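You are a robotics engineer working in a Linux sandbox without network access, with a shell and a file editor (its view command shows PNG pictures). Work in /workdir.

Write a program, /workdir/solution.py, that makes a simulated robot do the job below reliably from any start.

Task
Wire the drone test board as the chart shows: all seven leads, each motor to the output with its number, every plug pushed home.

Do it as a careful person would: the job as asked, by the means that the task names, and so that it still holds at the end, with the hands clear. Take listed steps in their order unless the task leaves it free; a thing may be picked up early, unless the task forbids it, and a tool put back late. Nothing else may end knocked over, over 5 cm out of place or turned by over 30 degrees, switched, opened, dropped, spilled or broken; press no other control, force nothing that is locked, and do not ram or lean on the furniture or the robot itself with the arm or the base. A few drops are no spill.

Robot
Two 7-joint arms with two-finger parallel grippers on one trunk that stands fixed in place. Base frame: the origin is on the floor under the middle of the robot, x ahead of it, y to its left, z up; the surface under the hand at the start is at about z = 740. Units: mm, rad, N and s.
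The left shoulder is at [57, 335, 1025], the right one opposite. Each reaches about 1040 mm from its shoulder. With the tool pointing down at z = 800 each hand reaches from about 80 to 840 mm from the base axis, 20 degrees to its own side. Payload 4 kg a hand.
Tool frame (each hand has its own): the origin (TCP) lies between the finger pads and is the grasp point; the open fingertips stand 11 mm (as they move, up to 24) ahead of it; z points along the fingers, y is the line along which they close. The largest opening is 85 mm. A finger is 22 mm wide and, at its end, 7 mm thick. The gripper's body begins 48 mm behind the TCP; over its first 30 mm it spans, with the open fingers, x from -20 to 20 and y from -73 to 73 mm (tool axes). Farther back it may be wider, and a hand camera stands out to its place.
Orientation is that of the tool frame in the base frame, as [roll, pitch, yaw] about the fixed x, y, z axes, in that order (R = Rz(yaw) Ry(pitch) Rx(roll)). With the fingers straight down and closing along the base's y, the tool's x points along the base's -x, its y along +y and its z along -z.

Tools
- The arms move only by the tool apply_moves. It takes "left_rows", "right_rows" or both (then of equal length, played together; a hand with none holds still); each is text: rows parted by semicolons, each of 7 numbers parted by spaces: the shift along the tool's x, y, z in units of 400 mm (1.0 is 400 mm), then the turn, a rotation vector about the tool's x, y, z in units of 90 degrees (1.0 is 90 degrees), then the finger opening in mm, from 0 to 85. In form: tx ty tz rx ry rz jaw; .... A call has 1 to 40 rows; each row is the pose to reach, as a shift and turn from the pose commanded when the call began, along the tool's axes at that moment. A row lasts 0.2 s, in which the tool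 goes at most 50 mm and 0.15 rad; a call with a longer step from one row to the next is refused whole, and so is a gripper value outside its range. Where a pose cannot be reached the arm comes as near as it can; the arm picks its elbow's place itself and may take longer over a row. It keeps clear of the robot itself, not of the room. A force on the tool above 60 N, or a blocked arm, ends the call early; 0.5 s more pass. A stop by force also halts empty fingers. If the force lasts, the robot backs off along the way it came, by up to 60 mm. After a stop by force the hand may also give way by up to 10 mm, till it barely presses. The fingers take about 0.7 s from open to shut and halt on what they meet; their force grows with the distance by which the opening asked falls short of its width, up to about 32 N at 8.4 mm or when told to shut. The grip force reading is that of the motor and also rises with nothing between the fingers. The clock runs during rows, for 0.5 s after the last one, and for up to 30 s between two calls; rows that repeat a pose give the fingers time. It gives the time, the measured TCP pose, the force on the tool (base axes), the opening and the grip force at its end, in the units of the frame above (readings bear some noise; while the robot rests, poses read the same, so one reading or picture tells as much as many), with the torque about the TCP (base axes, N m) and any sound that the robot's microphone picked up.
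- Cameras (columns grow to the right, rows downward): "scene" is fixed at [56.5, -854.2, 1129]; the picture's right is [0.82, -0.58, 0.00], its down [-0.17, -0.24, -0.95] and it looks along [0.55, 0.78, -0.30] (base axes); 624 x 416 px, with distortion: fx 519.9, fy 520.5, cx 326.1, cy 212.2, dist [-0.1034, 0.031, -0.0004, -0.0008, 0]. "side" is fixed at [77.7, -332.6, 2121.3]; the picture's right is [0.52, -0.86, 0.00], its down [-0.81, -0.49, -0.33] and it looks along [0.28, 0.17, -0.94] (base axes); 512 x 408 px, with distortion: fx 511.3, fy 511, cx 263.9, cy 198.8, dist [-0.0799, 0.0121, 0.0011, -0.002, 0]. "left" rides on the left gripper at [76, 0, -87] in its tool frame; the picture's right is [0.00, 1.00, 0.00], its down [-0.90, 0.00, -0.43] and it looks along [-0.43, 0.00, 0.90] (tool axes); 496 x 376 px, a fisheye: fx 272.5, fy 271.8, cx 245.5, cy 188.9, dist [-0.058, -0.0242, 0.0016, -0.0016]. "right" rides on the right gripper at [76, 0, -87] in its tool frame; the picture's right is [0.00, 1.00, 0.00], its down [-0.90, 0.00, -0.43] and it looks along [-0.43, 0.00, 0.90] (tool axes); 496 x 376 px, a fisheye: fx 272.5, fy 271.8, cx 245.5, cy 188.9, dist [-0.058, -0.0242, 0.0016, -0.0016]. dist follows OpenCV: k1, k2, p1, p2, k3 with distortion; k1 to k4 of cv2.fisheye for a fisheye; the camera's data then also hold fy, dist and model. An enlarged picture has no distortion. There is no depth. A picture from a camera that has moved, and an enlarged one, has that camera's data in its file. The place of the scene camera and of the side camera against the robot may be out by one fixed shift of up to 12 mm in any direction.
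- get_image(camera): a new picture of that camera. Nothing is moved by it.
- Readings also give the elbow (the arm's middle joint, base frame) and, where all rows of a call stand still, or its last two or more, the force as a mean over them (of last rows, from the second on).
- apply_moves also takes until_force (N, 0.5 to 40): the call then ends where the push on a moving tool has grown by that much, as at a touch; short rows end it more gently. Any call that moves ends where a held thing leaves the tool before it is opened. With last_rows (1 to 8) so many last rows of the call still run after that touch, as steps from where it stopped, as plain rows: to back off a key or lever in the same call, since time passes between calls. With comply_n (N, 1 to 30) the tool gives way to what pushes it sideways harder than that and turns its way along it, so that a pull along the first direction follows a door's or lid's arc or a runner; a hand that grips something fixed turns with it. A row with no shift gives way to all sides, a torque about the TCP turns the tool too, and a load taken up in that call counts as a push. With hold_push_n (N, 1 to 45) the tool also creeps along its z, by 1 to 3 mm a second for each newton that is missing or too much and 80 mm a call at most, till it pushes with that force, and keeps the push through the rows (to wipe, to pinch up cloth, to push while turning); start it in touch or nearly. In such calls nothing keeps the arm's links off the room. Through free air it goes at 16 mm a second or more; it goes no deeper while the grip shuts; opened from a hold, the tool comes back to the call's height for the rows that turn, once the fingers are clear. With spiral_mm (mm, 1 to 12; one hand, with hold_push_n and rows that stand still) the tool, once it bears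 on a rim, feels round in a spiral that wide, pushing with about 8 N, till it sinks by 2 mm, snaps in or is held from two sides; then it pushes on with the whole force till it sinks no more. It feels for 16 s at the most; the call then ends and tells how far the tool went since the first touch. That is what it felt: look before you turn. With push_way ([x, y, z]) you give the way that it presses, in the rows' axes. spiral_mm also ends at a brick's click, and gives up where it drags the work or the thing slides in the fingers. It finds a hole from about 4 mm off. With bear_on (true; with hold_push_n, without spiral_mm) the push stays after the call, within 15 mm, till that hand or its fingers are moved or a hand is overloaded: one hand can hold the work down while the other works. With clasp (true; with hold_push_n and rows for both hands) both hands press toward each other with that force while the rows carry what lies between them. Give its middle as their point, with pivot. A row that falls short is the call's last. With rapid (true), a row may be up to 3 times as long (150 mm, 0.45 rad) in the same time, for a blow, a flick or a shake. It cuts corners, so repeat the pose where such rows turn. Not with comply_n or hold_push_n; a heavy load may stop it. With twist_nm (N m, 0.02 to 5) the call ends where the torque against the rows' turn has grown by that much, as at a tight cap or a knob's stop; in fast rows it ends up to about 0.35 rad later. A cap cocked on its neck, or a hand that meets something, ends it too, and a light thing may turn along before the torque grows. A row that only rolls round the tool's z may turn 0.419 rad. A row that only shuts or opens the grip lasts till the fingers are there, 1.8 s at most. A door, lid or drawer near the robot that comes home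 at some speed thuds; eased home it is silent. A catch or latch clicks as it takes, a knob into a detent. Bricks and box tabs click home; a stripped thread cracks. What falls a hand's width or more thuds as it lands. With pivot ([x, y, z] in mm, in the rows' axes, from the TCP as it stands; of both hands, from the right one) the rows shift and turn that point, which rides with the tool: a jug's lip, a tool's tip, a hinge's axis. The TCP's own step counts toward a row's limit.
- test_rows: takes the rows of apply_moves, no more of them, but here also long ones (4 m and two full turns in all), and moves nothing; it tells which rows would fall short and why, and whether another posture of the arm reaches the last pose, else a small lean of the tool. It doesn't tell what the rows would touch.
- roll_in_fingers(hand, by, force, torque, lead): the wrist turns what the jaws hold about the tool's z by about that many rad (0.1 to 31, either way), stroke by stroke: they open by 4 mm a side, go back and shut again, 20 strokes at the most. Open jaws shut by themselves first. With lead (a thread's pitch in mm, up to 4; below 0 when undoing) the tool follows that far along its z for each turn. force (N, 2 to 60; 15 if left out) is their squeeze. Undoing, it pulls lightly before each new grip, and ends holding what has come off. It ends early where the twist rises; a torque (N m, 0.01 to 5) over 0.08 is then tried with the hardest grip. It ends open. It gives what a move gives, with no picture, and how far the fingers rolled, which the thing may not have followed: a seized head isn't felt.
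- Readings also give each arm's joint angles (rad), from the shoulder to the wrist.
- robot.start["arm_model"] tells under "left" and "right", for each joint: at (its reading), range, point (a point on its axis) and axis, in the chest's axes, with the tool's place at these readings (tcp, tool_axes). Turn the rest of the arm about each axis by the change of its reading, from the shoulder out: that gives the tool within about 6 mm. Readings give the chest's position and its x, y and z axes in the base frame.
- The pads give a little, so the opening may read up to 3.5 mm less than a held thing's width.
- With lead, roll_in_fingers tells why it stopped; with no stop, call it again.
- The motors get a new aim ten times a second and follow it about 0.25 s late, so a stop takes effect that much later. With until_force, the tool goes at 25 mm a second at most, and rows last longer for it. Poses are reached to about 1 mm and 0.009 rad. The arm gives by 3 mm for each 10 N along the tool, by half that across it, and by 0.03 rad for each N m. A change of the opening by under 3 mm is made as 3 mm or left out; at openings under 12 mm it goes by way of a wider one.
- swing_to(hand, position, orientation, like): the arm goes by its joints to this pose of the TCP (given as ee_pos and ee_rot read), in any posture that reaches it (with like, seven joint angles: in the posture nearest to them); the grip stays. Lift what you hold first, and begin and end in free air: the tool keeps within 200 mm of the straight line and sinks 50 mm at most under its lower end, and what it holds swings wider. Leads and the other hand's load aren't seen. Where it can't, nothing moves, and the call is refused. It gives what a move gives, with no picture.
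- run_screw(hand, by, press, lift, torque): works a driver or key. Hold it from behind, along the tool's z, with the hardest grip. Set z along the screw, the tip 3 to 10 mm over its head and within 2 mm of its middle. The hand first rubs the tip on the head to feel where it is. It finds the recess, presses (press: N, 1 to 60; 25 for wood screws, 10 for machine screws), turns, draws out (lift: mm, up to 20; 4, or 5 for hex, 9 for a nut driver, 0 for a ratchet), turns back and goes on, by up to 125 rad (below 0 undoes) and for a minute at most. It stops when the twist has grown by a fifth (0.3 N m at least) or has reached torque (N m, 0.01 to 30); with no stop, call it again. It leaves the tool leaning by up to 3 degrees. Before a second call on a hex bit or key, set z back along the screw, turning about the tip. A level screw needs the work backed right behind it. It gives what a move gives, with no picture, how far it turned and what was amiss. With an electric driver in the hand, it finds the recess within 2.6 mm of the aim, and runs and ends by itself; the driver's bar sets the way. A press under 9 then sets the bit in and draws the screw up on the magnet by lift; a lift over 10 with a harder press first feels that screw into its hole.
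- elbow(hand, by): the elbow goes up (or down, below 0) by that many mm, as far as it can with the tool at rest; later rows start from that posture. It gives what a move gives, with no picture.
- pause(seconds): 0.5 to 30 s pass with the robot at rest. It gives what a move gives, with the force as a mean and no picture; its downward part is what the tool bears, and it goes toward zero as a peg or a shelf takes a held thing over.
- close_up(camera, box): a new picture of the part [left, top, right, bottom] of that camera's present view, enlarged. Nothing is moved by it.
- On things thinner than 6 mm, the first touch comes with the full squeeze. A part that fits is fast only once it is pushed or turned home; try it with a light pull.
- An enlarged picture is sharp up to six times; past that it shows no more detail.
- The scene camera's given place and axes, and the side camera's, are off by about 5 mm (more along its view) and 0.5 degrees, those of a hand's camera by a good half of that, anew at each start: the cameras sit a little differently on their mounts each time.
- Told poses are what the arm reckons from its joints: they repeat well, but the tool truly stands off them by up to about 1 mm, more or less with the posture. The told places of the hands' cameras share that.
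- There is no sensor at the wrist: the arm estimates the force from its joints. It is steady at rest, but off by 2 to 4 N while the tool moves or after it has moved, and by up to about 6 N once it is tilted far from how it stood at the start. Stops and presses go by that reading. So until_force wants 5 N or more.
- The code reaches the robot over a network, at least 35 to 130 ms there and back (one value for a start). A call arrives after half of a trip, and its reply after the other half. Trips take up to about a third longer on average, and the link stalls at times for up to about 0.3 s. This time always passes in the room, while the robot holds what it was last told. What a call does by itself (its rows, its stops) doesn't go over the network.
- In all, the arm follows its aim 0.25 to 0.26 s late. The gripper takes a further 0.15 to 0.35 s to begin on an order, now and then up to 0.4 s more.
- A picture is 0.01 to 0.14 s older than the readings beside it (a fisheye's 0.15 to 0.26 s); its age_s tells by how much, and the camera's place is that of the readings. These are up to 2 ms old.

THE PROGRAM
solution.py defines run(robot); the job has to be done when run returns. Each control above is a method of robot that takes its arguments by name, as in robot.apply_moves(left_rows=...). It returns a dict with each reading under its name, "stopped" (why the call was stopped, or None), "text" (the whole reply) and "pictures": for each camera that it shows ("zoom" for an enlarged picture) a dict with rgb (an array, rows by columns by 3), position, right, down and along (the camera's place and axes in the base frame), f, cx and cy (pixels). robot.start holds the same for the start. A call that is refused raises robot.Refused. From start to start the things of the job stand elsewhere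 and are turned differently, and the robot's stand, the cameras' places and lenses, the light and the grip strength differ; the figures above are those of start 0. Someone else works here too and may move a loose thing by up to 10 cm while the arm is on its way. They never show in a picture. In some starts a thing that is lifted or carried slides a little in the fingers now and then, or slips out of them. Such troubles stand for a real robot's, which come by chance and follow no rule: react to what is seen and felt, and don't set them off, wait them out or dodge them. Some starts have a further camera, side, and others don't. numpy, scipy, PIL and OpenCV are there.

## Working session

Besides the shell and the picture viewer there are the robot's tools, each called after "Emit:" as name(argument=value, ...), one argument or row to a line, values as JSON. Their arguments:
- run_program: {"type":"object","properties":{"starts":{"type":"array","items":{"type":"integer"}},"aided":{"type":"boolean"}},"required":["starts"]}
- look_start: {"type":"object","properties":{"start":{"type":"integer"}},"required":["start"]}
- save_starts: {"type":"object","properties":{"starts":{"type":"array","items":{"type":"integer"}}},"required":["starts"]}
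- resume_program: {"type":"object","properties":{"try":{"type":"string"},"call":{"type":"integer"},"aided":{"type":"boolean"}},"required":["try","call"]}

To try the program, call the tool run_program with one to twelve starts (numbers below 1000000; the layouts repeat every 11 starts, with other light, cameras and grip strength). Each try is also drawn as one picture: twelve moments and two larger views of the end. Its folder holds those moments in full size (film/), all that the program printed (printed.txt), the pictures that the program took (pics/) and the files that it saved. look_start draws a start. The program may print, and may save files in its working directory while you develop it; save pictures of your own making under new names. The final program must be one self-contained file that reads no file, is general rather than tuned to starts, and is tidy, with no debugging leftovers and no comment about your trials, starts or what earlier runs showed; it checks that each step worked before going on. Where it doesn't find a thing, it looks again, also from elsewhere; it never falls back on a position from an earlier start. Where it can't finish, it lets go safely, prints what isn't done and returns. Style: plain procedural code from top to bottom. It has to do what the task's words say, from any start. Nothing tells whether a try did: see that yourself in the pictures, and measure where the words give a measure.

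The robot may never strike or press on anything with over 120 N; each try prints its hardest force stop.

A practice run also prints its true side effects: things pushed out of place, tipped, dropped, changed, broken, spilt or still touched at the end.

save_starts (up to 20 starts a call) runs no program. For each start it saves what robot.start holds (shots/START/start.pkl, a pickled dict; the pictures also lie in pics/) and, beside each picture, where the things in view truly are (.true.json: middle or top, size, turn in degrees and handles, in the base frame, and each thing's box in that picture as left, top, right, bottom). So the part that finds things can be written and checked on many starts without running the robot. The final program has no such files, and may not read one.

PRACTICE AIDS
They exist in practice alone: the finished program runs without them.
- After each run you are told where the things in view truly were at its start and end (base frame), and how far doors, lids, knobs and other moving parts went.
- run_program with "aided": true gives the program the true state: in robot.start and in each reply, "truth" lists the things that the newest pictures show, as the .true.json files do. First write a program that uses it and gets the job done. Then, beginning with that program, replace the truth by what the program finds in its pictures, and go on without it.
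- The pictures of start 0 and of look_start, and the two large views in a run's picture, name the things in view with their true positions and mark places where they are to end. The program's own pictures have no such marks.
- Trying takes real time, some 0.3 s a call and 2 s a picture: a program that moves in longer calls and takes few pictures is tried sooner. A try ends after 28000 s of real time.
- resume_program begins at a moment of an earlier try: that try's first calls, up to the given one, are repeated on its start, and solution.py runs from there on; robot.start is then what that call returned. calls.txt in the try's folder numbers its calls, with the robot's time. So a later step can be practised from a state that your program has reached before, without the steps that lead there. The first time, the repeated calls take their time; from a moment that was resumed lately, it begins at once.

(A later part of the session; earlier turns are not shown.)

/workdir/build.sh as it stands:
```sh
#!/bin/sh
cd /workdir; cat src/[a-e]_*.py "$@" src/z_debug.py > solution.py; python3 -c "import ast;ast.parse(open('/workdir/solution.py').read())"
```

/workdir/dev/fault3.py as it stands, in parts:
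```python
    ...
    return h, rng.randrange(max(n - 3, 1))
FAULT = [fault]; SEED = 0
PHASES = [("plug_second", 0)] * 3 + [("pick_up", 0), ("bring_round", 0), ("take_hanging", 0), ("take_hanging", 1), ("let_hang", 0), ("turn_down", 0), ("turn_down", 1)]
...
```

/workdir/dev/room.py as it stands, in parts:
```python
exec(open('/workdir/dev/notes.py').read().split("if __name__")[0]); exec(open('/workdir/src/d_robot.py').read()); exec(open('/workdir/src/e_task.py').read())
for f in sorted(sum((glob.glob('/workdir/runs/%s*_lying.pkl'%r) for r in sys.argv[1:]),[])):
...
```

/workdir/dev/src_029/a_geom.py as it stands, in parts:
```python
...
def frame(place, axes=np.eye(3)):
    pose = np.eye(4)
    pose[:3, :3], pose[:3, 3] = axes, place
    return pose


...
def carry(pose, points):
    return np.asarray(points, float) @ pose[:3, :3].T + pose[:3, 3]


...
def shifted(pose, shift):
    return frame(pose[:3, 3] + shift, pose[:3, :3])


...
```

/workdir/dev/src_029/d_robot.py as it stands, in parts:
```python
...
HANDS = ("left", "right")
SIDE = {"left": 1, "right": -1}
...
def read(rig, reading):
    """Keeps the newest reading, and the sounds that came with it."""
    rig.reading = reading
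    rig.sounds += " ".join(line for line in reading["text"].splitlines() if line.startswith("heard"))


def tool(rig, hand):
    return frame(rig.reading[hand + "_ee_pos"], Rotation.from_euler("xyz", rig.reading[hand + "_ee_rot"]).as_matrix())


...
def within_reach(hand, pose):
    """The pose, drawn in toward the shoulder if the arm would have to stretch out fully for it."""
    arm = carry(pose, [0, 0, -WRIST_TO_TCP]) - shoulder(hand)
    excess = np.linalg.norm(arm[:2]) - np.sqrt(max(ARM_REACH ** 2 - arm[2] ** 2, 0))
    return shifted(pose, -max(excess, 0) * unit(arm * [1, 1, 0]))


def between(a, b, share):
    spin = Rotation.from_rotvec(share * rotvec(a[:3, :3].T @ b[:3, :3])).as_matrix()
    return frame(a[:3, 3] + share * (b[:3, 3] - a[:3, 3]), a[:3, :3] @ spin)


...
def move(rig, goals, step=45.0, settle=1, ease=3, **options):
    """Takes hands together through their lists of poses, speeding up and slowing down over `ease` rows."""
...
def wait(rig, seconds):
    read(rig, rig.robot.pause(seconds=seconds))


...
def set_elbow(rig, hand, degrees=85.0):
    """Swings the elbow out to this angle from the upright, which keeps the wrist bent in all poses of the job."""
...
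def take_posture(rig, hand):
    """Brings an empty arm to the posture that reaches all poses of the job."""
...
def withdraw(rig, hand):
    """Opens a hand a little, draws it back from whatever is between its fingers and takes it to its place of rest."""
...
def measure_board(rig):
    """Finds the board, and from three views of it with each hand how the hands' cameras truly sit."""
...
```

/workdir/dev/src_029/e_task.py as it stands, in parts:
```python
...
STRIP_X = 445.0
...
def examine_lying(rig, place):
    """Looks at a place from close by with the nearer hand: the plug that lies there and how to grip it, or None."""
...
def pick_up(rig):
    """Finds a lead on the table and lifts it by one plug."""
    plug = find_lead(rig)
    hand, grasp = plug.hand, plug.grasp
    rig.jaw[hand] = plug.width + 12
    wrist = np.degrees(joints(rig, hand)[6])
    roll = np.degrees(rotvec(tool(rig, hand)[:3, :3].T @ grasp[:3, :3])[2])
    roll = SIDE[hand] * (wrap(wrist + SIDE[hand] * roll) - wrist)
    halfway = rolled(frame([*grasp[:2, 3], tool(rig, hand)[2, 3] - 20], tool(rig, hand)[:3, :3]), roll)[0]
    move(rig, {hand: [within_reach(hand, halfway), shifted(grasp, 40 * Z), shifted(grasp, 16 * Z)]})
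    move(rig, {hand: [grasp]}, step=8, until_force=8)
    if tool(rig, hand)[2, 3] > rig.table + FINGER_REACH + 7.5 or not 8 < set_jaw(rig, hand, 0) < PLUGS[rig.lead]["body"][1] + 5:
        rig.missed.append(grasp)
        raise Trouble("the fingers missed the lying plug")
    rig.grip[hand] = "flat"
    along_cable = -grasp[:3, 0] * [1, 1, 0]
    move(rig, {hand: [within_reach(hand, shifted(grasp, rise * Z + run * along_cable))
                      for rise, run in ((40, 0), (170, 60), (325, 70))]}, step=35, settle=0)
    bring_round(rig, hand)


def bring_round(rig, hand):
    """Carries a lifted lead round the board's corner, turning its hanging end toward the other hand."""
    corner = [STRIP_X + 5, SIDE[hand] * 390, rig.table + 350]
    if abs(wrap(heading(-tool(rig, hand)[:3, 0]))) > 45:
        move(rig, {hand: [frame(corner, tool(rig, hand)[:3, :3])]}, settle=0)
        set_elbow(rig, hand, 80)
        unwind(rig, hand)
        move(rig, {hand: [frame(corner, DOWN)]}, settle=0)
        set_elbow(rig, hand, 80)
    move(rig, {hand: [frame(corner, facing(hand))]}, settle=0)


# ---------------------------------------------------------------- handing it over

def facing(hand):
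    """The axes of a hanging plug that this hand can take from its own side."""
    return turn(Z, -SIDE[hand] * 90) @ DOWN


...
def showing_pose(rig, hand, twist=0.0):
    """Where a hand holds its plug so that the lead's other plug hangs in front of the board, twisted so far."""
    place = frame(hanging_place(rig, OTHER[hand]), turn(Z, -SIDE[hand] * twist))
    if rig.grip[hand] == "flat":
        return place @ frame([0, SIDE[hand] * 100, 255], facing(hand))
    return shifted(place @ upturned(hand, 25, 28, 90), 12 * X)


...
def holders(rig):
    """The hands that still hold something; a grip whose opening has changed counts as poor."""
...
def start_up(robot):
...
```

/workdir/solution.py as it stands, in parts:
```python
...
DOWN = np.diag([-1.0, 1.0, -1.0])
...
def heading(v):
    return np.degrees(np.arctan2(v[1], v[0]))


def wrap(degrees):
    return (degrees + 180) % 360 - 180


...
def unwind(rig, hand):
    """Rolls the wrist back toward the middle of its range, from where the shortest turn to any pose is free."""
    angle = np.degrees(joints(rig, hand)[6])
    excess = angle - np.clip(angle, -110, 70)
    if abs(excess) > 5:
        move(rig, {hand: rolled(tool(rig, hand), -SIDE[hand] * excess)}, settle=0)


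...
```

```bash
cd /workdir && python3 - <<'E'
import re
p='src/e_task.py'; s=open(p).read()
old=s[s.index('    along_cable = -grasp[:3, 0]'):s.index('def bring_round')]
new='''    along_cable = -grasp[:3, 0] * [1, 1, 0]
    move(rig, {hand: [within_reach(hand, shifted(grasp, rise * Z + run * along_cable))
                      for rise, run in ((40, 0), (170, 90), (330, 110))]}, step=35, settle=0)
    bring_round(rig, hand)


'''
s=s.replace(old,new)
old='''    """Carries a lifted lead round the board's corner, turning its hanging end toward the other hand."""
    corner = [STRIP_X + 5, SIDE[hand] * 390, rig.table + 350]
'''
new='''    """Carries a lifted lead round the board's corner, turning its hanging end toward the other hand. It goes
    outward first, so that a lead that lay across it drops off far from the table's edge."""
    corner = [STRIP_X + 5, SIDE[hand] * 390, rig.table + 350]
    at = tool(rig, hand)
    move(rig, {hand: [within_reach(hand, shifted(at, SIDE[hand] * max(390 - abs(at[1, 3]), 70) * Y))]}, step=35, settle=0)
'''
assert old in s
s=s.replace(old,new)
open(p,'w').write(s)
E
cat > dev/cross.py <<'E'

TARGETS = {(605,208): [("red",533,262)], (600,168): [("red",521,-364)], (577,186): [("black",439,392),("red",554,-368)], (655,216): [("red",516,180),("red",526,252)],
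           (645,238): [("red",505,204)], (632,176): [("red",521,-281),("black",526,287)], (668,196): [("red",457,156),("red",528,-290),("black",511,383)]}
def run(robot):
    global find_lead
    T0 = [t for t in robot.start["truth"] if "lead" in t["name"]]
    key = min(TARGETS, key=lambda k: min(np.linalg.norm(np.array(t["centre"][:2]) - k) for t in T0))
    rig = start_up(robot)
    for hand in HANDS: take_posture(rig, hand)
    measure_board(rig)
    for kind, x, y in TARGETS[key]:
        rig.lead, rig.visited, rig.missed, rig.stuck = kind, [], [], 0
        find_lead = lambda rig: examine_lying(rig, np.array([x, y, 745.0]))
        try:
            for hand in HANDS: set_elbow(rig, hand, 78)
            pick_up(rig)
            hand, = holders(rig)
            move(rig, {hand: [showing_pose(rig, hand)]}, step=35, ease=5)
            wait(rig, 2)
            T = [t for t in robot.get_image(camera="scene")["truth"] if "lead" in t["name"]]
            print(kind, x, y, "moved:", [np.round(t["centre"]).astype(int).tolist() for t in T if min(np.linalg.norm(np.array(t["centre"]) - u["centre"]) for u in T0) > 15])
            move(rig, {hand: [frame([430, SIDE[hand] * -80, 800], facing(hand))]}, step=35)
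            withdraw(rig, hand)
            T0 = [t for t in robot.get_image(camera="scene")["truth"] if "lead" in t["name"]]
        except Exception as e: print("ERR", repr(e))
E
./build.sh dev/cross.py
```

```text
(no output)
```

Emit:
run_program(
  starts=[8,19,30,0,1,2,3,6,7],
  aided=true,
)

```text
start 8: the program ran to its end; ended at 137 s after 62 calls; force stops 0; side effects: ib power one a is still touched; picture: runs/030_start8/film.png
truly, at the start (base frame, mm): red power lead middle [668.0, 196.0, 745.0]; yellow power plug middle [525.0, 203.0, 746.0], turned -99.0 degrees; yellow power plug middle [812.0, 198.0, 745.0], turned -89.0 degrees; red power lead middle [593.0, -275.0, 744.0]; yellow power plug middle [451.0, -254.0, 745.0], turned -99.0 degrees; yellow power plug middle [736.0, -294.0, 748.0], turned -97.0 degrees; red power lead middle [593.0, 201.0, 743.0]; yellow power plug middle [457.0, 156.0, 745.0], turned -78.0 degrees; yellow power plug middle [727.0, 255.0, 745.0], turned -70.0 degrees; red power lead middle [671.0, -299.0, 743.0]; yellow power plug middle [528.0, -290.0, 745.0], turned -88.0 degrees; yellow power plug middle [812.0, -329.0, 745.0], turned -105.0 degrees; black barrel lead middle [650.0, 348.0, 743.0]; black barrel plug middle [511.0, 383.0, 745.0], turned -106.0 degrees; black barrel plug middle [787.0, 305.0, 745.0], turned -111.0 degrees; blue network lead middle [636.0, -388.0, 744.0]
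truly, at the end (base frame, mm): red power lead middle [633.0, 368.0, 751.0]; yellow power plug middle [496.0, 360.0, 746.0], turned -70.0 degrees; yellow power plug middle [754.0, 305.0, 747.0], turned -134.0 degrees; red power lead middle [592.0, -275.0, 743.0]; yellow power plug middle [450.0, -254.0, 745.0], turned -99.0 degrees; yellow power plug middle [735.0, -293.0, 745.0], turned -96.0 degrees; red power lead middle [345.0, -117.0, 692.0]; yellow power plug middle [332.0, -125.0, 565.0], turned -62.0 degrees; yellow power plug middle [435.0, -66.0, 747.0], turned -61.0 degrees; red power lead middle [349.0, 125.0, 695.0]; yellow power plug middle [331.0, 128.0, 569.0], turned -94.0 degrees; yellow power plug middle [452.0, 110.0, 747.0], turned -98.0 degrees; black barrel lead middle [651.0, 349.0, 743.0]; black barrel plug middle [511.0, 384.0, 746.0], turned -106.0 degrees; black barrel plug middle [788.0, 307.0, 745.0], turned -116.0 degrees; blue network lead middle [636.0, -388.0, 744.0]
red 457 156 moved: [[632, 370, 752], [450, 3, 967]]
red 528 -290 moved: [[445, 11, 968]]
ERR Trouble('the fingers missed the lying plug')

start 19: the program ran to its end; ended at 138 s after 61 calls; force stops 0; side effects: ib power three a on the floor; ib power three b on the floor; ib power one a is still touched; picture: runs/030_start19/film.png
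truly, at the start (base frame, mm): red power lead middle [668.0, 196.0, 745.0]; yellow power plug middle [525.0, 203.0, 746.0], turned -99.0 degrees; yellow power plug middle [812.0, 198.0, 745.0], turned -89.0 degrees; red power lead middle [593.0, -275.0, 744.0]; yellow power plug middle [451.0, -254.0, 745.0], turned -99.0 degrees; yellow power plug middle [736.0, -294.0, 748.0], turned -97.0 degrees; red power lead middle [593.0, 201.0, 743.0]; yellow power plug middle [457.0, 156.0, 745.0], turned -78.0 degrees; yellow power plug middle [727.0, 255.0, 745.0], turned -70.0 degrees; red power lead middle [671.0, -299.0, 743.0]; yellow power plug middle [528.0, -290.0, 745.0], turned -88.0 degrees; yellow power plug middle [812.0, -329.0, 745.0], turned -105.0 degrees; black barrel lead middle [650.0, 348.0, 743.0]; black barrel plug middle [511.0, 383.0, 745.0], turned -106.0 degrees; black barrel plug middle [787.0, 305.0, 745.0], turned -111.0 degrees; blue network lead middle [636.0, -388.0, 744.0]
truly, at the end (base frame, mm): red power lead middle [640.0, 358.0, 750.0]; yellow power plug middle [501.0, 362.0, 745.0], turned -77.0 degrees; yellow power plug middle [767.0, 298.0, 746.0], turned -129.0 degrees; red power lead middle [593.0, -275.0, 743.0]; yellow power plug middle [450.0, -254.0, 745.0], turned -99.0 degrees; yellow power plug middle [736.0, -293.0, 745.0], turned -97.0 degrees; red power lead middle [379.0, -154.0, 9.0]; yellow power plug middle [331.0, -30.0, 10.0], turned -85.0 degrees; yellow power plug middle [352.0, -287.0, 10.0], turned 116.0 degrees; red power lead middle [346.0, 123.0, 689.0]; yellow power plug middle [330.0, 124.0, 559.0], turned -88.0 degrees; yellow power plug middle [445.0, 122.0, 747.0], turned -90.0 degrees;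 black barrel lead middle [651.0, 350.0, 743.0]; black barrel plug middle [511.0, 383.0, 747.0], turned -105.0 degrees; black barrel plug middle [788.0, 307.0, 745.0], turned -116.0 degrees; blue network lead middle [636.0, -388.0, 744.0]
red 457 156 moved: [[641, 359, 751], [453, 1, 969]]
red 528 -290 moved: [[444, 10, 968]]
ERR Trouble('the fingers missed the lying plug')

start 30: the program ran to its end; ended at 162 s after 73 calls; force stops 0; side effects: ib power three a on the floor; ib power three b on the floor; ib power four a on the floor; ib power four b on the floor; ib supply a on the floor; ib supply b on the floor; picture: runs/030_start30/film.png
truly, at the start (base frame, mm): red power lead middle [668.0, 196.0, 745.0]; yellow power plug middle [525.0, 203.0, 746.0], turned -99.0 degrees; yellow power plug middle [812.0, 198.0, 745.0], turned -89.0 degrees; red power lead middle [593.0, -275.0, 744.0]; yellow power plug middle [451.0, -254.0, 745.0], turned -99.0 degrees; yellow power plug middle [736.0, -294.0, 748.0], turned -97.0 degrees; red power lead middle [593.0, 201.0, 743.0]; yellow power plug middle [457.0, 156.0, 745.0], turned -78.0 degrees; yellow power plug middle [727.0, 255.0, 745.0], turned -70.0 degrees; red power lead middle [671.0, -299.0, 743.0]; yellow power plug middle [528.0, -290.0, 745.0], turned -88.0 degrees; yellow power plug middle [812.0, -329.0, 745.0], turned -105.0 degrees; black barrel lead middle [650.0, 348.0, 743.0]; black barrel plug middle [511.0, 383.0, 745.0], turned -106.0 degrees; black barrel plug middle [787.0, 305.0, 745.0], turned -111.0 degrees; blue network lead middle [636.0, -388.0, 744.0]
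truly, at the end (base frame, mm): red power lead middle [596.0, 316.0, 744.0]; yellow power plug middle [452.0, 316.0, 745.0], turned -89.0 degrees; yellow power plug middle [740.0, 306.0, 745.0], turned -97.0 degrees; red power lead middle [591.0, -275.0, 743.0]; yellow power plug middle [449.0, -254.0, 745.0], turned -99.0 degrees; yellow power plug middle [733.0, -297.0, 745.0], turned -100.0 degrees; red power lead middle [281.0, -129.0, 12.0]; yellow power plug middle [269.0, -9.0, 10.0], turned -101.0 degrees; yellow power plug middle [185.0, -197.0, 10.0], turned 138.0 degrees; red power lead middle [396.0, -25.0, 8.0]; yellow power plug middle [501.0, -108.0, 10.0], turned 124.0 degrees; yellow power plug middle [357.0, 103.0, 10.0], turned -134.0 degrees; black barrel lead middle [428.0, -168.0, 5.0]; black barrel plug middle [567.0, -148.0, 6.0], turned 110.0 degrees; black barrel plug middle [285.0, -171.0, 5.0], turned 92.0 degrees; blue network lead middle [636.0, -388.0, 744.0]
red 457 156 moved: [[596, 316, 744], [439, -8, 971]]
red 528 -290 moved: [[447, 9, 970]]
black 511 383 moved: [[445, 19, 959]]

start 0: the program ran to its end; ended at 87 s after 37 calls; force stops 0; side effects: ib power three a on the floor; ib power three b on the floor; picture: runs/030_start0/film.png
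truly, at the start (base frame, mm): red power lead middle [605.0, 208.0, 745.0]; yellow power plug middle [461.0, 210.0, 745.0], turned -92.0 degrees; yellow power plug middle [749.0, 210.0, 746.0], turned -89.0 degrees; red power lead middle [558.0, -275.0, 743.0]; yellow power plug middle [414.0, -281.0, 745.0], turned -88.0 degrees; yellow power plug middle [702.0, -269.0, 745.0], turned -88.0 degrees; red power lead middle [666.0, 209.0, 743.0]; yellow power plug middle [533.0, 262.0, 745.0], turned -111.0 degrees; yellow power plug middle [799.0, 154.0, 745.0], turned -112.0 degrees; red power lead middle [583.0, -324.0, 743.0]; yellow power plug middle [439.0, -327.0, 745.0], turned -89.0 degrees; yellow power plug middle [727.0, -322.0, 745.0], turned -89.0 degrees; black barrel lead middle [611.0, 283.0, 743.0]; black barrel plug middle [467.0, 290.0, 745.0], turned -92.0 degrees; black barrel plug middle [755.0, 277.0, 745.0], turned -92.0 degrees; blue network lead middle [625.0, -417.0, 744.0]
truly, at the end (base frame, mm): red power lead middle [627.0, 176.0, 743.0]; yellow power plug middle [486.0, 206.0, 745.0], turned -99.0 degrees; yellow power plug middle [765.0, 136.0, 745.0], turned -108.0 degrees; red power lead middle [558.0, -275.0, 743.0]; yellow power plug middle [414.0, -281.0, 745.0], turned -88.0 degrees; yellow power plug middle [702.0, -269.0, 745.0], turned -88.0 degrees; red power lead middle [447.0, -90.0, 9.0]; yellow power plug middle [369.0, -7.0, 10.0], turned 40.0 degrees; yellow power plug middle [409.0, -207.0, 10.0], turned 86.0 degrees; red power lead middle [583.0, -324.0, 743.0]; yellow power plug middle [439.0, -327.0, 745.0], turned -89.0 degrees; yellow power plug middle [727.0, -322.0, 745.0], turned -89.0 degrees; black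 barrel lead middle [611.0, 283.0, 743.0]; black barrel plug middle [467.0, 290.0, 745.0], turned -92.0 degrees; black barrel plug middle [755.0, 277.0, 745.0], turned -92.0 degrees; blue network lead middle [625.0, -417.0, 744.0]
red 533 262 moved: [[627, 176, 743], [453, 2, 972]]

start 1: the program ran to its end; ended at 90 s after 37 calls; force stops 0; side effects: none; picture: runs/030_start1/film.png
truly, at the start (base frame, mm): red power lead middle [600.0, 168.0, 743.0]; yellow power plug middle [457.0, 182.0, 745.0], turned -96.0 degrees; yellow power plug middle [744.0, 153.0, 745.0], turned -96.0 degrees; red power lead middle [692.0, -321.0, 746.0]; yellow power plug middle [549.0, -302.0, 746.0], turned -98.0 degrees; yellow power plug middle [835.0, -332.0, 745.0], turned -92.0 degrees; red power lead middle [602.0, 245.0, 743.0]; yellow power plug middle [458.0, 253.0, 745.0], turned -93.0 degrees; yellow power plug middle [746.0, 238.0, 745.0], turned -93.0 degrees; red power lead middle [658.0, -321.0, 743.0]; yellow power plug middle [521.0, -364.0, 745.0], turned -78.0 degrees; yellow power plug middle [791.0, -265.0, 745.0], turned -67.0 degrees; black barrel lead middle [679.0, 307.0, 743.0]; black barrel plug middle [535.0, 317.0, 745.0], turned -94.0 degrees; black barrel plug middle [822.0, 298.0, 745.0], turned -94.0 degrees; blue network lead middle [587.0, -395.0, 744.0]
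truly, at the end (base frame, mm): red power lead middle [600.0, 168.0, 743.0]; yellow power plug middle [457.0, 182.0, 745.0], turned -96.0 degrees; yellow power plug middle [744.0, 153.0, 745.0], turned -96.0 degrees; red power lead middle [690.0, -323.0, 743.0]; yellow power plug middle [549.0, -300.0, 745.0], turned -104.0 degrees; yellow power plug middle [834.0, -325.0, 745.0], turned -86.0 degrees; red power lead middle [602.0, 245.0, 743.0]; yellow power plug middle [458.0, 253.0, 745.0], turned -93.0 degrees; yellow power plug middle [746.0, 238.0, 745.0], turned -93.0 degrees; red power lead middle [345.0, 107.0, 695.0]; yellow power plug middle [315.0, 107.0, 569.0], turned -92.0 degrees; yellow power plug middle [453.0, 100.0, 747.0], turned -93.0 degrees; black barrel lead middle [679.0, 307.0, 743.0]; black barrel plug middle [535.0, 317.0, 745.0], turned -94.0 degrees; black barrel plug middle [822.0, 298.0, 745.0], turned -94.0 degrees; blue network lead middle [587.0, -395.0, 744.0]
red 521 -364 moved: [[442, -1, 969]]

start 2: the program ran to its end; ended at 121 s after 55 calls; force stops 0; side effects: none; picture: runs/030_start2/film.png
truly, at the start (base frame, mm): red power lead middle [577.0, 186.0, 743.0]; yellow power plug middle [434.0, 168.0, 745.0], turned -83.0 degrees; yellow power plug middle [720.0, 204.0, 745.0], turned -83.0 degrees; red power lead middle [665.0, -270.0, 743.0]; yellow power plug middle [521.0, -272.0, 745.0], turned -89.0 degrees; yellow power plug middle [809.0, -269.0, 745.0], turned -89.0 degrees; red power lead middle [682.0, 261.0, 743.0]; yellow power plug middle [538.0, 253.0, 745.0], turned -87.0 degrees; yellow power plug middle [826.0, 268.0, 745.0], turned -87.0 degrees; red power lead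 middle [697.0, -349.0, 743.0]; yellow power plug middle [554.0, -368.0, 745.0], turned -83.0 degrees; yellow power plug middle [840.0, -331.0, 745.0], turned -83.0 degrees; black barrel lead middle [573.0, 342.0, 743.0]; black barrel plug middle [439.0, 392.0, 745.0], turned -108.0 degrees; black barrel plug middle [708.0, 293.0, 745.0], turned -107.0 degrees; blue network lead middle [594.0, -316.0, 744.0]
truly, at the end (base frame, mm): red power lead middle [577.0, 186.0, 743.0]; yellow power plug middle [434.0, 168.0, 745.0], turned -83.0 degrees; yellow power plug middle [720.0, 204.0, 745.0], turned -83.0 degrees; red power lead middle [666.0, -270.0, 743.0]; yellow power plug middle [522.0, -272.0, 745.0], turned -88.0 degrees; yellow power plug middle [810.0, -269.0, 745.0], turned -89.0 degrees; red power lead middle [682.0, 261.0, 743.0]; yellow power plug middle [538.0, 253.0, 745.0], turned -87.0 degrees; yellow power plug middle [826.0, 268.0, 745.0], turned -87.0 degrees; red power lead middle [343.0, 137.0, 693.0]; yellow power plug middle [324.0, 147.0, 566.0], turned -107.0 degrees; yellow power plug middle [442.0, 100.0, 747.0], turned -109.0 degrees; black barrel lead middle [432.0, -138.0, 745.0]; black barrel plug middle [376.0, -100.0, 746.0], turned 83.0 degrees; black barrel plug middle [435.0, -32.0, 746.0], turned -168.0 degrees; blue network lead middle [627.0, -302.0, 744.0]
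black 439 392 moved: [[447, 22, 956]]
red 554 -368 moved: [[443, 7, 972], [627, -302, 744]]

start 3: the program ran to its end; ended at 125 s after 55 calls; force stops 0; side effects: ib power one a on the floor; ib power one b on the floor; ib power three a on the floor; ib power three b on the floor; picture: runs/030_start3/film.png
truly, at the start (base frame, mm): red power lead middle [655.0, 216.0, 743.0]; yellow power plug middle [516.0, 180.0, 745.0], turned -75.0 degrees; yellow power plug middle [795.0, 253.0, 745.0], turned -75.0 degrees; red power lead middle [578.0, -279.0, 743.0]; yellow power plug middle [435.0, -296.0, 745.0], turned -83.0 degrees; yellow power plug middle [721.0, -262.0, 745.0], turned -83.0 degrees; red power lead middle [666.0, 286.0, 744.0]; yellow power plug middle [526.0, 252.0, 746.0], turned -74.0 degrees; yellow power plug middle [807.0, 315.0, 745.0], turned -78.0 degrees; red power lead middle [548.0, -342.0, 743.0]; yellow power plug middle [404.0, -356.0, 745.0], turned -84.0 degrees; yellow power plug middle [691.0, -329.0, 745.0], turned -84.0 degrees; black barrel lead middle [569.0, 219.0, 743.0]; black barrel plug middle [425.0, 220.0, 745.0], turned -91.0 degrees; black barrel plug middle [712.0, 214.0, 746.0], turned -95.0 degrees; blue network lead middle [680.0, -397.0, 744.0]
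truly, at the end (base frame, mm): red power lead middle [302.0, 9.0, 9.0]; yellow power plug middle [351.0, -91.0, 10.0], turned -74.0 degrees; yellow power plug middle [187.0, -8.0, 10.0], turned -92.0 degrees; red power lead middle [578.0, -279.0, 743.0]; yellow power plug middle [435.0, -296.0, 745.0], turned -83.0 degrees; yellow power plug middle [721.0, -262.0, 745.0], turned -83.0 degrees; red power lead middle [327.0, -226.0, 9.0]; yellow power plug middle [464.0, -236.0, 10.0], turned 177.0 degrees; yellow power plug middle [210.0, -155.0, 10.0], turned -7.0 degrees; red power lead middle [548.0, -342.0, 743.0]; yellow power plug middle [404.0, -356.0, 745.0], turned -84.0 degrees; yellow power plug middle [691.0, -329.0, 745.0], turned -84.0 degrees; black barrel lead middle [619.0, 235.0, 743.0]; black barrel plug middle [476.0, 225.0, 745.0], turned -89.0 degrees; black barrel plug middle [758.0, 270.0, 745.0], turned -69.0 degrees; blue network lead middle [680.0, -397.0, 744.0]
red 516 180 moved: [[451, -3, 965], [619, 235, 743]]
red 526 252 moved: [[443, -1, 975]]

start 6: the program ran to its end; ended at 89 s after 37 calls; force stops 0; side effects: ib power one a on the floor; ib power one b on the floor; picture: runs/030_start6/film.png
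truly, at the start (base frame, mm): red power lead middle [645.0, 238.0, 743.0]; yellow power plug middle [505.0, 204.0, 745.0], turned -73.0 degrees; yellow power plug middle [788.0, 257.0, 745.0], turned -86.0 degrees; red power lead middle [557.0, -303.0, 743.0]; yellow power plug middle [413.0, -304.0, 745.0], turned -90.0 degrees; yellow power plug middle [701.0, -302.0, 745.0], turned -90.0 degrees; red power lead middle [576.0, 240.0, 746.0]; yellow power plug middle [433.0, 253.0, 745.0], turned -90.0 degrees; yellow power plug middle [715.0, 205.0, 746.0], turned -109.0 degrees; red power lead middle [675.0, -354.0, 743.0]; yellow power plug middle [531.0, -340.0, 745.0], turned -95.0 degrees; yellow power plug middle [818.0, -367.0, 745.0], turned -95.0 degrees; black barrel lead middle [657.0, 305.0, 743.0]; black barrel plug middle [517.0, 273.0, 745.0], turned -77.0 degrees; black barrel plug middle [797.0, 338.0, 745.0], turned -77.0 degrees; blue network lead middle [680.0, -420.0, 744.0]
truly, at the end (base frame, mm): red power lead middle [295.0, -17.0, 8.0]; yellow power plug middle [224.0, 92.0, 10.0], turned 7.0 degrees; yellow power plug middle [271.0, -144.0, 10.0], turned 62.0 degrees; red power lead middle [557.0, -303.0, 743.0]; yellow power plug middle [413.0, -304.0, 745.0], turned -90.0 degrees; yellow power plug middle [701.0, -302.0, 745.0], turned -90.0 degrees; red power lead middle [586.0, 261.0, 743.0]; yellow power plug middle [442.0, 254.0, 745.0], turned -88.0 degrees; yellow power plug middle [730.0, 271.0, 745.0], turned -85.0 degrees; red power lead middle [675.0, -354.0, 743.0]; yellow power plug middle [531.0, -340.0, 745.0], turned -95.0 degrees; yellow power plug middle [818.0, -367.0, 745.0], turned -95.0 degrees; black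 barrel lead middle [657.0, 305.0, 743.0]; black barrel plug middle [517.0, 273.0, 745.0], turned -77.0 degrees; black barrel plug middle [797.0, 338.0, 745.0], turned -77.0 degrees; blue network lead middle [680.0, -420.0, 744.0]
red 505 204 moved: [[445, -5, 970], [586, 261, 743]]

start 7: the program ran to its end; ended at 125 s after 55 calls; force stops 0; side effects: ib power two a on the floor; ib power two b on the floor; picture: runs/030_start7/film.png
truly, at the start (base frame, mm): red power lead middle [632.0, 176.0, 743.0]; yellow power plug middle [488.0, 174.0, 745.0], turned -84.0 degrees; yellow power plug middle [775.0, 163.0, 745.0], turned -98.0 degrees; red power lead middle [659.0, -321.0, 743.0]; yellow power plug middle [521.0, -281.0, 745.0], turned -103.0 degrees; yellow power plug middle [798.0, -360.0, 745.0], turned -102.0 degrees; red power lead middle [597.0, 213.0, 743.0]; yellow power plug middle [453.0, 215.0, 745.0], turned -91.0 degrees; yellow power plug middle [741.0, 210.0, 745.0], turned -91.0 degrees; red power lead middle [646.0, -339.0, 746.0]; yellow power plug middle [510.0, -383.0, 745.0], turned -78.0 degrees; yellow power plug middle [770.0, -268.0, 746.0], turned -53.0 degrees; black barrel lead middle [667.0, 318.0, 743.0]; black barrel plug middle [526.0, 287.0, 745.0], turned -75.0 degrees; black barrel plug middle [807.0, 347.0, 745.0], turned -78.0 degrees; blue network lead middle [629.0, -439.0, 744.0]
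truly, at the end (base frame, mm): red power lead middle [632.0, 176.0, 743.0]; yellow power plug middle [488.0, 174.0, 745.0], turned -84.0 degrees; yellow power plug middle [775.0, 163.0, 745.0], turned -98.0 degrees; red power lead middle [319.0, 38.0, 45.0]; yellow power plug middle [271.0, 60.0, 5.0], turned 65.0 degrees; yellow power plug middle [243.0, 73.0, 16.0], turned 66.0 degrees; red power lead middle [597.0, 213.0, 743.0]; yellow power plug middle [453.0, 215.0, 745.0], turned -91.0 degrees; yellow power plug middle [741.0, 210.0, 745.0], turned -91.0 degrees; red power lead middle [667.0, -360.0, 743.0]; yellow power plug middle [525.0, -384.0, 745.0], turned -79.0 degrees; yellow power plug middle [811.0, -347.0, 745.0], turned -88.0 degrees; black barrel lead middle [413.0, -121.0, 745.0]; black barrel plug middle [389.0, -68.0, 746.0], turned 22.0 degrees; black barrel plug middle [438.0, -23.0, 746.0], turned -179.0 degrees; blue network lead middle [629.0, -439.0, 744.0]
red 521 -281 moved: [[445, 1, 967], [667, -360, 743]]
black 526 287 moved: [[444, 26, 957]]
```

```bash
cd /workdir && cat > dev/cross2.py <<'E'

def run(robot):
    global find_lead, bring_round
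    T0 = [t for t in robot.start["truth"] if "lead" in t["name"]]
    rig = start_up(robot)
    V = int(rig.lens["left"]["rgb"].sum()) % 2
    for hand in HANDS: take_posture(rig, hand)
    measure_board(rig)
    real = bring_round
    def show(tag):
        T = [t for t in robot.get_image(camera="scene")["truth"] if "lead" in t["name"]]
        print(V, tag, np.round(T[0]["centre"]), np.round(T[2]["centre"]))
    def bring_round(rig, hand):
        show("lifted")
        at = tool(rig, hand)
        move(rig, {hand: [within_reach(hand, shifted(at, 70 * Z if V else -SIDE[hand] * 70 * Y))]}, step=35, settle=0)
        show("up" if V else "in")
        real(rig, hand)
        show("round")
    rig.lead, rig.visited, rig.missed, rig.stuck = "red", [], [], 0
    find_lead = lambda rig: examine_lying(rig, np.array([457, 156, 745.0]))
    for hand in HANDS: set_elbow(rig, hand, 78)
    pick_up(rig)
E
./build.sh dev/cross2.py
```

```text
(no output)
```

Emit:
run_program(
  starts=[8,19,30,41],
  aided=true,
)

```text
start 8: the program ran to its end; ended at 74 s after 33 calls; force stops 0; side effects: ib power three a is still touched; picture: runs/031_start8/film.png
truly, at the start (base frame, mm): red power lead middle [668.0, 196.0, 745.0]; yellow power plug middle [525.0, 203.0, 746.0], turned -99.0 degrees; yellow power plug middle [812.0, 198.0, 745.0], turned -89.0 degrees; red power lead middle [593.0, -275.0, 744.0]; yellow power plug middle [451.0, -254.0, 745.0], turned -99.0 degrees; yellow power plug middle [736.0, -294.0, 748.0], turned -97.0 degrees; red power lead middle [593.0, 201.0, 743.0]; yellow power plug middle [457.0, 156.0, 745.0], turned -78.0 degrees; yellow power plug middle [727.0, 255.0, 745.0], turned -70.0 degrees; red power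 lead middle [671.0, -299.0, 743.0]; yellow power plug middle [528.0, -290.0, 745.0], turned -88.0 degrees; yellow power plug middle [812.0, -329.0, 745.0], turned -105.0 degrees; black barrel lead middle [650.0, 348.0, 743.0]; black barrel plug middle [511.0, 383.0, 745.0], turned -106.0 degrees; black barrel plug middle [787.0, 305.0, 745.0], turned -111.0 degrees; blue network lead middle [636.0, -388.0, 744.0]
truly, at the end (base frame, mm): red power lead middle [576.0, 366.0, 751.0]; yellow power plug middle [435.0, 357.0, 746.0], turned 104.0 degrees; yellow power plug middle [713.0, 330.0, 748.0], turned 65.0 degrees; red power lead middle [593.0, -275.0, 744.0]; yellow power plug middle [451.0, -254.0, 745.0], turned -99.0 degrees; yellow power plug middle [736.0, -294.0, 748.0], turned -97.0 degrees; red power lead middle [445.0, 318.0, 974.0]; yellow power plug middle [450.0, 390.0, 1071.0], turned -179.0 degrees; yellow power plug middle [438.0, 301.0, 833.0], turned 176.0 degrees; red power lead middle [671.0, -299.0, 743.0]; yellow power plug middle [528.0, -290.0, 745.0], turned -88.0 degrees; yellow power plug middle [812.0, -329.0, 745.0], turned -105.0 degrees; black barrel lead middle [651.0, 351.0, 743.0]; black barrel plug middle [511.0, 383.0, 745.0], turned -106.0 degrees; black barrel plug middle [787.0, 307.0, 745.0], turned -119.0 degrees; blue network lead middle [636.0, -388.0, 744.0]
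0 lifted [621. 194. 819.] [623. 189. 974.]
0 in [625. 132. 818.] [625. 119. 975.]
0 round [576. 366. 751.] [440. 316. 975.]

start 19: the program ran to its end; ended at 78 s after 33 calls; force stops 0; side effects: ib power three a is still touched; picture: runs/031_start19/film.png
truly, at the start (base frame, mm): red power lead middle [668.0, 196.0, 745.0]; yellow power plug middle [525.0, 203.0, 746.0], turned -99.0 degrees; yellow power plug middle [812.0, 198.0, 745.0], turned -89.0 degrees; red power lead middle [593.0, -275.0, 744.0]; yellow power plug middle [451.0, -254.0, 745.0], turned -99.0 degrees; yellow power plug middle [736.0, -294.0, 748.0], turned -97.0 degrees; red power lead middle [593.0, 201.0, 743.0]; yellow power plug middle [457.0, 156.0, 745.0], turned -78.0 degrees; yellow power plug middle [727.0, 255.0, 745.0], turned -70.0 degrees; red power lead middle [671.0, -299.0, 743.0]; yellow power plug middle [528.0, -290.0, 745.0], turned -88.0 degrees; yellow power plug middle [812.0, -329.0, 745.0], turned -105.0 degrees; black barrel lead middle [650.0, 348.0, 743.0]; black barrel plug middle [511.0, 383.0, 745.0], turned -106.0 degrees; black barrel plug middle [787.0, 305.0, 745.0], turned -111.0 degrees; blue network lead middle [636.0, -388.0, 744.0]
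truly, at the end (base frame, mm): red power lead middle [635.0, 376.0, 747.0]; yellow power plug middle [491.0, 365.0, 746.0], turned 95.0 degrees; yellow power plug middle [779.0, 383.0, 745.0], turned 91.0 degrees; red power lead middle [593.0, -275.0, 744.0]; yellow power plug middle [451.0, -254.0, 745.0], turned -99.0 degrees; yellow power plug middle [736.0, -294.0, 748.0], turned -97.0 degrees; red power lead middle [451.0, 317.0, 974.0]; yellow power plug middle [451.0, 392.0, 1071.0], turned -179.0 degrees; yellow power plug middle [451.0, 298.0, 833.0], turned 179.0 degrees; red power lead middle [671.0, -299.0, 743.0]; yellow power plug middle [528.0, -290.0, 745.0], turned -88.0 degrees; yellow power plug middle [812.0, -329.0, 745.0], turned -105.0 degrees; black barrel lead middle [651.0, 352.0, 743.0]; black barrel plug middle [511.0, 383.0, 746.0], turned -106.0 degrees; black barrel plug middle [786.0, 309.0, 745.0], turned -121.0 degrees; blue network lead middle [636.0, -388.0, 744.0]
0 lifted [634. 208. 820.] [632. 192. 974.]
0 in [626. 131. 817.] [628. 118. 972.]
0 round [635. 376. 747.] [449. 315. 975.]

start 30: the program ran to its end; ended at 76 s after 33 calls; force stops 0; side effects: ib power three a is still touched; picture: runs/031_start30/film.png
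truly, at the start (base frame, mm): red power lead middle [668.0, 196.0, 745.0]; yellow power plug middle [525.0, 203.0, 746.0], turned -99.0 degrees; yellow power plug middle [812.0, 198.0, 745.0], turned -89.0 degrees; red power lead middle [593.0, -275.0, 744.0]; yellow power plug middle [451.0, -254.0, 745.0], turned -99.0 degrees; yellow power plug middle [736.0, -294.0, 748.0], turned -97.0 degrees; red power lead middle [593.0, 201.0, 743.0]; yellow power plug middle [457.0, 156.0, 745.0], turned -78.0 degrees; yellow power plug middle [727.0, 255.0, 745.0], turned -70.0 degrees; red power lead middle [671.0, -299.0, 743.0]; yellow power plug middle [528.0, -290.0, 745.0], turned -88.0 degrees; yellow power plug middle [812.0, -329.0, 745.0], turned -105.0 degrees; black barrel lead middle [650.0, 348.0, 743.0]; black barrel plug middle [511.0, 383.0, 745.0], turned -106.0 degrees; black barrel plug middle [787.0, 305.0, 745.0], turned -111.0 degrees; blue network lead middle [636.0, -388.0, 744.0]
truly, at the end (base frame, mm): red power lead middle [595.0, 335.0, 744.0]; yellow power plug middle [452.0, 329.0, 750.0], turned 95.0 degrees; yellow power plug middle [738.0, 321.0, 750.0], turned 81.0 degrees; red power lead middle [593.0, -275.0, 744.0]; yellow power plug middle [451.0, -254.0, 745.0], turned -99.0 degrees; yellow power plug middle [736.0, -294.0, 748.0], turned -97.0 degrees; red power lead middle [457.0, 322.0, 973.0]; yellow power plug middle [450.0, 392.0, 1070.0], turned -179.0 degrees; yellow power plug middle [468.0, 309.0, 832.0], turned -178.0 degrees; red power lead middle [671.0, -299.0, 743.0]; yellow power plug middle [528.0, -290.0, 745.0], turned -88.0 degrees; yellow power plug middle [812.0, -329.0, 745.0], turned -105.0 degrees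; black barrel lead middle [651.0, 350.0, 743.0]; black barrel plug middle [511.0, 383.0, 745.0], turned -105.0 degrees; black barrel plug middle [787.0, 306.0, 745.0], turned -117.0 degrees; blue network lead middle [636.0, -388.0, 744.0]
0 lifted [618. 193. 818.] [622. 188. 974.]
0 in [624. 130. 818.] [625. 118. 974.]
0 round [595. 335. 744.] [456. 323. 973.]

start 41: the program ran to its end; ended at 74 s after 33 calls; force stops 0; side effects: ib power three a is still touched; picture: runs/031_start41/film.png
truly, at the start (base frame, mm): red power lead middle [668.0, 196.0, 745.0]; yellow power plug middle [525.0, 203.0, 746.0], turned -99.0 degrees; yellow power plug middle [812.0, 198.0, 745.0], turned -89.0 degrees; red power lead middle [593.0, -275.0, 744.0]; yellow power plug middle [451.0, -254.0, 745.0], turned -99.0 degrees; yellow power plug middle [736.0, -294.0, 748.0], turned -97.0 degrees; red power lead middle [593.0, 201.0, 743.0]; yellow power plug middle [457.0, 156.0, 745.0], turned -78.0 degrees; yellow power plug middle [727.0, 255.0, 745.0], turned -70.0 degrees; red power lead middle [671.0, -299.0, 743.0]; yellow power plug middle [528.0, -290.0, 745.0], turned -88.0 degrees; yellow power plug middle [812.0, -329.0, 745.0], turned -105.0 degrees; black barrel lead middle [650.0, 348.0, 743.0]; black barrel plug middle [511.0, 383.0, 745.0], turned -106.0 degrees; black barrel plug middle [787.0, 305.0, 745.0], turned -111.0 degrees; blue network lead middle [636.0, -388.0, 744.0]
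truly, at the end (base frame, mm): red power lead middle [635.0, 187.0, 743.0]; yellow power plug middle [493.0, 209.0, 745.0], turned -105.0 degrees; yellow power plug middle [778.0, 192.0, 745.0], turned -81.0 degrees; red power lead middle [593.0, -275.0, 744.0]; yellow power plug middle [451.0, -254.0, 745.0], turned -99.0 degrees; yellow power plug middle [736.0, -294.0, 748.0], turned -97.0 degrees; red power lead middle [455.0, 322.0, 974.0]; yellow power plug middle [450.0, 392.0, 1071.0], turned -179.0 degrees; yellow power plug middle [463.0, 315.0, 833.0], turned -178.0 degrees; red power lead middle [671.0, -299.0, 743.0]; yellow power plug middle [528.0, -290.0, 745.0], turned -88.0 degrees; yellow power plug middle [812.0, -329.0, 745.0], turned -105.0 degrees; black barrel lead middle [650.0, 348.0, 743.0]; black barrel plug middle [511.0, 383.0, 745.0], turned -106.0 degrees; black barrel plug middle [787.0, 305.0, 745.0], turned -111.0 degrees; blue network lead middle [636.0, -388.0, 744.0]
0 lifted [635. 187. 743.] [646. 195. 984.]
0 in [635. 187. 743.] [635. 110. 980.]
0 round [635. 187. 743.] [454. 320. 975.]
```

```bash
cd /workdir && python3 - <<'E'
p='dev/cross2.py'; s=open(p).read()
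s=s.replace('V = int(rig.lens["left"]["rgb"].sum()) % 2','V = 0')
s=s.replace('''        move(rig, {hand: [within_reach(hand, shifted(at, 70 * Z if V else -SIDE[hand] * 70 * Y))]}, step=35, settle=0)
        show("up" if V else "in")
        real(rig, hand)
''','''        hang = carry(at, [-100, 0, 0])
        move(rig, {hand: [within_reach(hand, frame(hang, between(at, frame(hang, facing(hand)), k)[:3, :3]) @ frame([100, 0, 0])) for k in (0.5, 1)]}, step=35, settle=0)
        show("turned")
        move(rig, {hand: [shifted(tool(rig, hand), SIDE[hand] * max(390 - abs(tool(rig, hand)[1, 3]), 0) * Y)]}, step=35, settle=0)
        show("out")
        move(rig, {hand: [frame([STRIP_X + 5, SIDE[hand] * 390, rig.table + 350], facing(hand))]}, settle=0)
''')
open(p,'w').write(s)
E
./build.sh dev/cross2.py
```

```text
(no output)
```

Emit:
run_program(
  starts=[8,19,30],
  aided=true,
)

```text
start 8: the program ran to its end; ended at 74 s after 34 calls; force stops 0; side effects: ib power three a is still touched; picture: runs/032_start8/film.png
truly, at the start (base frame, mm): red power lead middle [668.0, 196.0, 745.0]; yellow power plug middle [525.0, 203.0, 746.0], turned -99.0 degrees; yellow power plug middle [812.0, 198.0, 745.0], turned -89.0 degrees; red power lead middle [593.0, -275.0, 744.0]; yellow power plug middle [451.0, -254.0, 745.0], turned -99.0 degrees; yellow power plug middle [736.0, -294.0, 748.0], turned -97.0 degrees; red power lead middle [593.0, 201.0, 743.0]; yellow power plug middle [457.0, 156.0, 745.0], turned -78.0 degrees; yellow power plug middle [727.0, 255.0, 745.0], turned -70.0 degrees; red power lead middle [671.0, -299.0, 743.0]; yellow power plug middle [528.0, -290.0, 745.0], turned -88.0 degrees; yellow power plug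 middle [812.0, -329.0, 745.0], turned -105.0 degrees; black barrel lead middle [650.0, 348.0, 743.0]; black barrel plug middle [511.0, 383.0, 745.0], turned -106.0 degrees; black barrel plug middle [787.0, 305.0, 745.0], turned -111.0 degrees; blue network lead middle [636.0, -388.0, 744.0]
truly, at the end (base frame, mm): red power lead middle [627.0, 186.0, 743.0]; yellow power plug middle [485.0, 209.0, 745.0], turned -102.0 degrees; yellow power plug middle [770.0, 174.0, 745.0], turned -92.0 degrees; red power lead middle [593.0, -275.0, 744.0]; yellow power plug middle [451.0, -254.0, 745.0], turned -99.0 degrees; yellow power plug middle [736.0, -294.0, 748.0], turned -97.0 degrees; red power lead middle [452.0, 318.0, 974.0]; yellow power plug middle [450.0, 392.0, 1071.0], turned 179.0 degrees; yellow power plug middle [457.0, 305.0, 833.0], turned 180.0 degrees; red power lead middle [671.0, -299.0, 743.0]; yellow power plug middle [528.0, -290.0, 745.0], turned -88.0 degrees; yellow power plug middle [812.0, -329.0, 745.0], turned -105.0 degrees; black barrel lead middle [650.0, 348.0, 743.0]; black barrel plug middle [511.0, 383.0, 745.0], turned -106.0 degrees; black barrel plug middle [787.0, 305.0, 745.0], turned -111.0 degrees; blue network lead middle [636.0, -388.0, 744.0]
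0 lifted [627. 186. 743.] [648. 193. 983.]
0 turned [627. 186. 743.] [659. 214. 982.]
0 out [627. 186. 743.] [667. 322. 978.]
0 round [627. 186. 743.] [451. 319. 974.]

start 19: the program ran to its end; ended at 78 s after 34 calls; force stops 0; side effects: ib power three a is still touched; picture: runs/032_start19/film.png
truly, at the start (base frame, mm): red power lead middle [668.0, 196.0, 745.0]; yellow power plug middle [525.0, 203.0, 746.0], turned -99.0 degrees; yellow power plug middle [812.0, 198.0, 745.0], turned -89.0 degrees; red power lead middle [593.0, -275.0, 744.0]; yellow power plug middle [451.0, -254.0, 745.0], turned -99.0 degrees; yellow power plug middle [736.0, -294.0, 748.0], turned -97.0 degrees; red power lead middle [593.0, 201.0, 743.0]; yellow power plug middle [457.0, 156.0, 745.0], turned -78.0 degrees; yellow power plug middle [727.0, 255.0, 745.0], turned -70.0 degrees; red power lead middle [671.0, -299.0, 743.0]; yellow power plug middle [528.0, -290.0, 745.0], turned -88.0 degrees; yellow power plug middle [812.0, -329.0, 745.0], turned -105.0 degrees; black barrel lead middle [650.0, 348.0, 743.0]; black barrel plug middle [511.0, 383.0, 745.0], turned -106.0 degrees; black barrel plug middle [787.0, 305.0, 745.0], turned -111.0 degrees; blue network lead middle [636.0, -388.0, 744.0]
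truly, at the end (base frame, mm): red power lead middle [633.0, 201.0, 743.0]; yellow power plug middle [498.0, 251.0, 745.0], turned -107.0 degrees; yellow power plug middle [763.0, 140.0, 745.0], turned -118.0 degrees; red power lead middle [593.0, -275.0, 744.0]; yellow power plug middle [451.0, -254.0, 745.0], turned -99.0 degrees; yellow power plug middle [736.0, -294.0, 748.0], turned -97.0 degrees; red power lead middle [450.0, 310.0, 978.0]; yellow power plug middle [451.0, 393.0, 1071.0], turned -179.0 degrees; yellow power plug middle [449.0, 278.0, 839.0], turned 179.0 degrees; red power lead middle [671.0, -299.0, 743.0]; yellow power plug middle [528.0, -290.0, 745.0], turned -88.0 degrees; yellow power plug middle [812.0, -329.0, 745.0], turned -105.0 degrees; black barrel lead middle [650.0, 348.0, 743.0]; black barrel plug middle [511.0, 383.0, 745.0], turned -106.0 degrees; black barrel plug middle [787.0, 305.0, 745.0], turned -111.0 degrees; blue network lead middle [636.0, -388.0, 744.0]
0 lifted [629. 189. 818.] [628. 188. 974.]
0 turned [633. 201. 743.] [676. 229. 979.]
0 out [633. 201. 743.] [661. 309. 981.]
0 round [633. 201. 743.] [447. 311. 977.]

start 30: the program ran to its end; ended at 76 s after 34 calls; force stops 0; side effects: ib power three a is still touched; picture: runs/032_start30/film.png
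truly, at the start (base frame, mm): red power lead middle [668.0, 196.0, 745.0]; yellow power plug middle [525.0, 203.0, 746.0], turned -99.0 degrees; yellow power plug middle [812.0, 198.0, 745.0], turned -89.0 degrees; red power lead middle [593.0, -275.0, 744.0]; yellow power plug middle [451.0, -254.0, 745.0], turned -99.0 degrees; yellow power plug middle [736.0, -294.0, 748.0], turned -97.0 degrees; red power lead middle [593.0, 201.0, 743.0]; yellow power plug middle [457.0, 156.0, 745.0], turned -78.0 degrees; yellow power plug middle [727.0, 255.0, 745.0], turned -70.0 degrees; red power lead middle [671.0, -299.0, 743.0]; yellow power plug middle [528.0, -290.0, 745.0], turned -88.0 degrees; yellow power plug middle [812.0, -329.0, 745.0], turned -105.0 degrees; black barrel lead middle [650.0, 348.0, 743.0]; black barrel plug middle [511.0, 383.0, 745.0], turned -106.0 degrees; black barrel plug middle [787.0, 305.0, 745.0], turned -111.0 degrees; blue network lead middle [636.0, -388.0, 744.0]
truly, at the end (base frame, mm): red power lead middle [628.0, 189.0, 743.0]; yellow power plug middle [486.0, 212.0, 745.0], turned -103.0 degrees; yellow power plug middle [772.0, 181.0, 745.0], turned -90.0 degrees; red power lead middle [593.0, -275.0, 744.0]; yellow power plug middle [451.0, -254.0, 745.0], turned -99.0 degrees; yellow power plug middle [736.0, -294.0, 748.0], turned -97.0 degrees; red power lead middle [448.0, 307.0, 979.0]; yellow power plug middle [450.0, 392.0, 1070.0], turned -179.0 degrees; yellow power plug middle [443.0, 274.0, 841.0], turned 178.0 degrees; red power lead middle [671.0, -299.0, 743.0]; yellow power plug middle [528.0, -290.0, 745.0], turned -88.0 degrees; yellow power plug middle [812.0, -329.0, 745.0], turned -105.0 degrees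; black barrel lead middle [650.0, 348.0, 743.0]; black barrel plug middle [511.0, 383.0, 745.0], turned -106.0 degrees; black barrel plug middle [787.0, 305.0, 745.0], turned -111.0 degrees; blue network lead middle [636.0, -388.0, 744.0]
0 lifted [628. 189. 743.] [641. 187. 982.]
0 turned [628. 189. 743.] [672. 233. 979.]
0 out [628. 189. 743.] [657. 306. 984.]
0 round [628. 189. 743.] [447. 307. 978.]
```

```bash
cd /workdir && python3 - <<'E'
p='src/e_task.py'; s=open(p).read()
old=s[s.index('def bring_round'):s.index('# ---------------------------------------------------------------- handing it over')]
new='''def bring_round(rig, hand):
    """Turns a lifted lead where it hangs, which sheds any lead that lay across it, and carries it round the board."""
    at = tool(rig, hand)
    x, y, _ = carry(at, [-100, 0, 0])
    aside = np.clip(SIDE[hand] * (y - rig.board[1, 3]) + 100, 370, 520)
    place = [np.clip(x, 540, 630), rig.board[1, 3] + SIDE[hand] * aside, rig.table + 350]
    if abs(wrap(heading(-at[:3, 0]) + SIDE[hand] * 45)) > 90:
        move(rig, {hand: [frame(place, at[:3, :3])]}, settle=0)
        set_elbow(rig, hand, 80)
        unwind(rig, hand)
        move(rig, {hand: [frame(place, DOWN)]}, settle=0)
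        set_elbow(rig, hand, 80)
    corner = [STRIP_X + 5, SIDE[hand] * 390, rig.table + 350]
    move(rig, {hand: [within_reach(hand, frame(place, facing(hand))), frame(corner, facing(hand))]}, step=35, settle=0)


'''
s=s.replace(old,new)
open(p,'w').write(s)
E
./build.sh dev/fault3.py; sed -i 's/SEED = 0/SEED = 1/' solution.py
```

```text
(no output)
```

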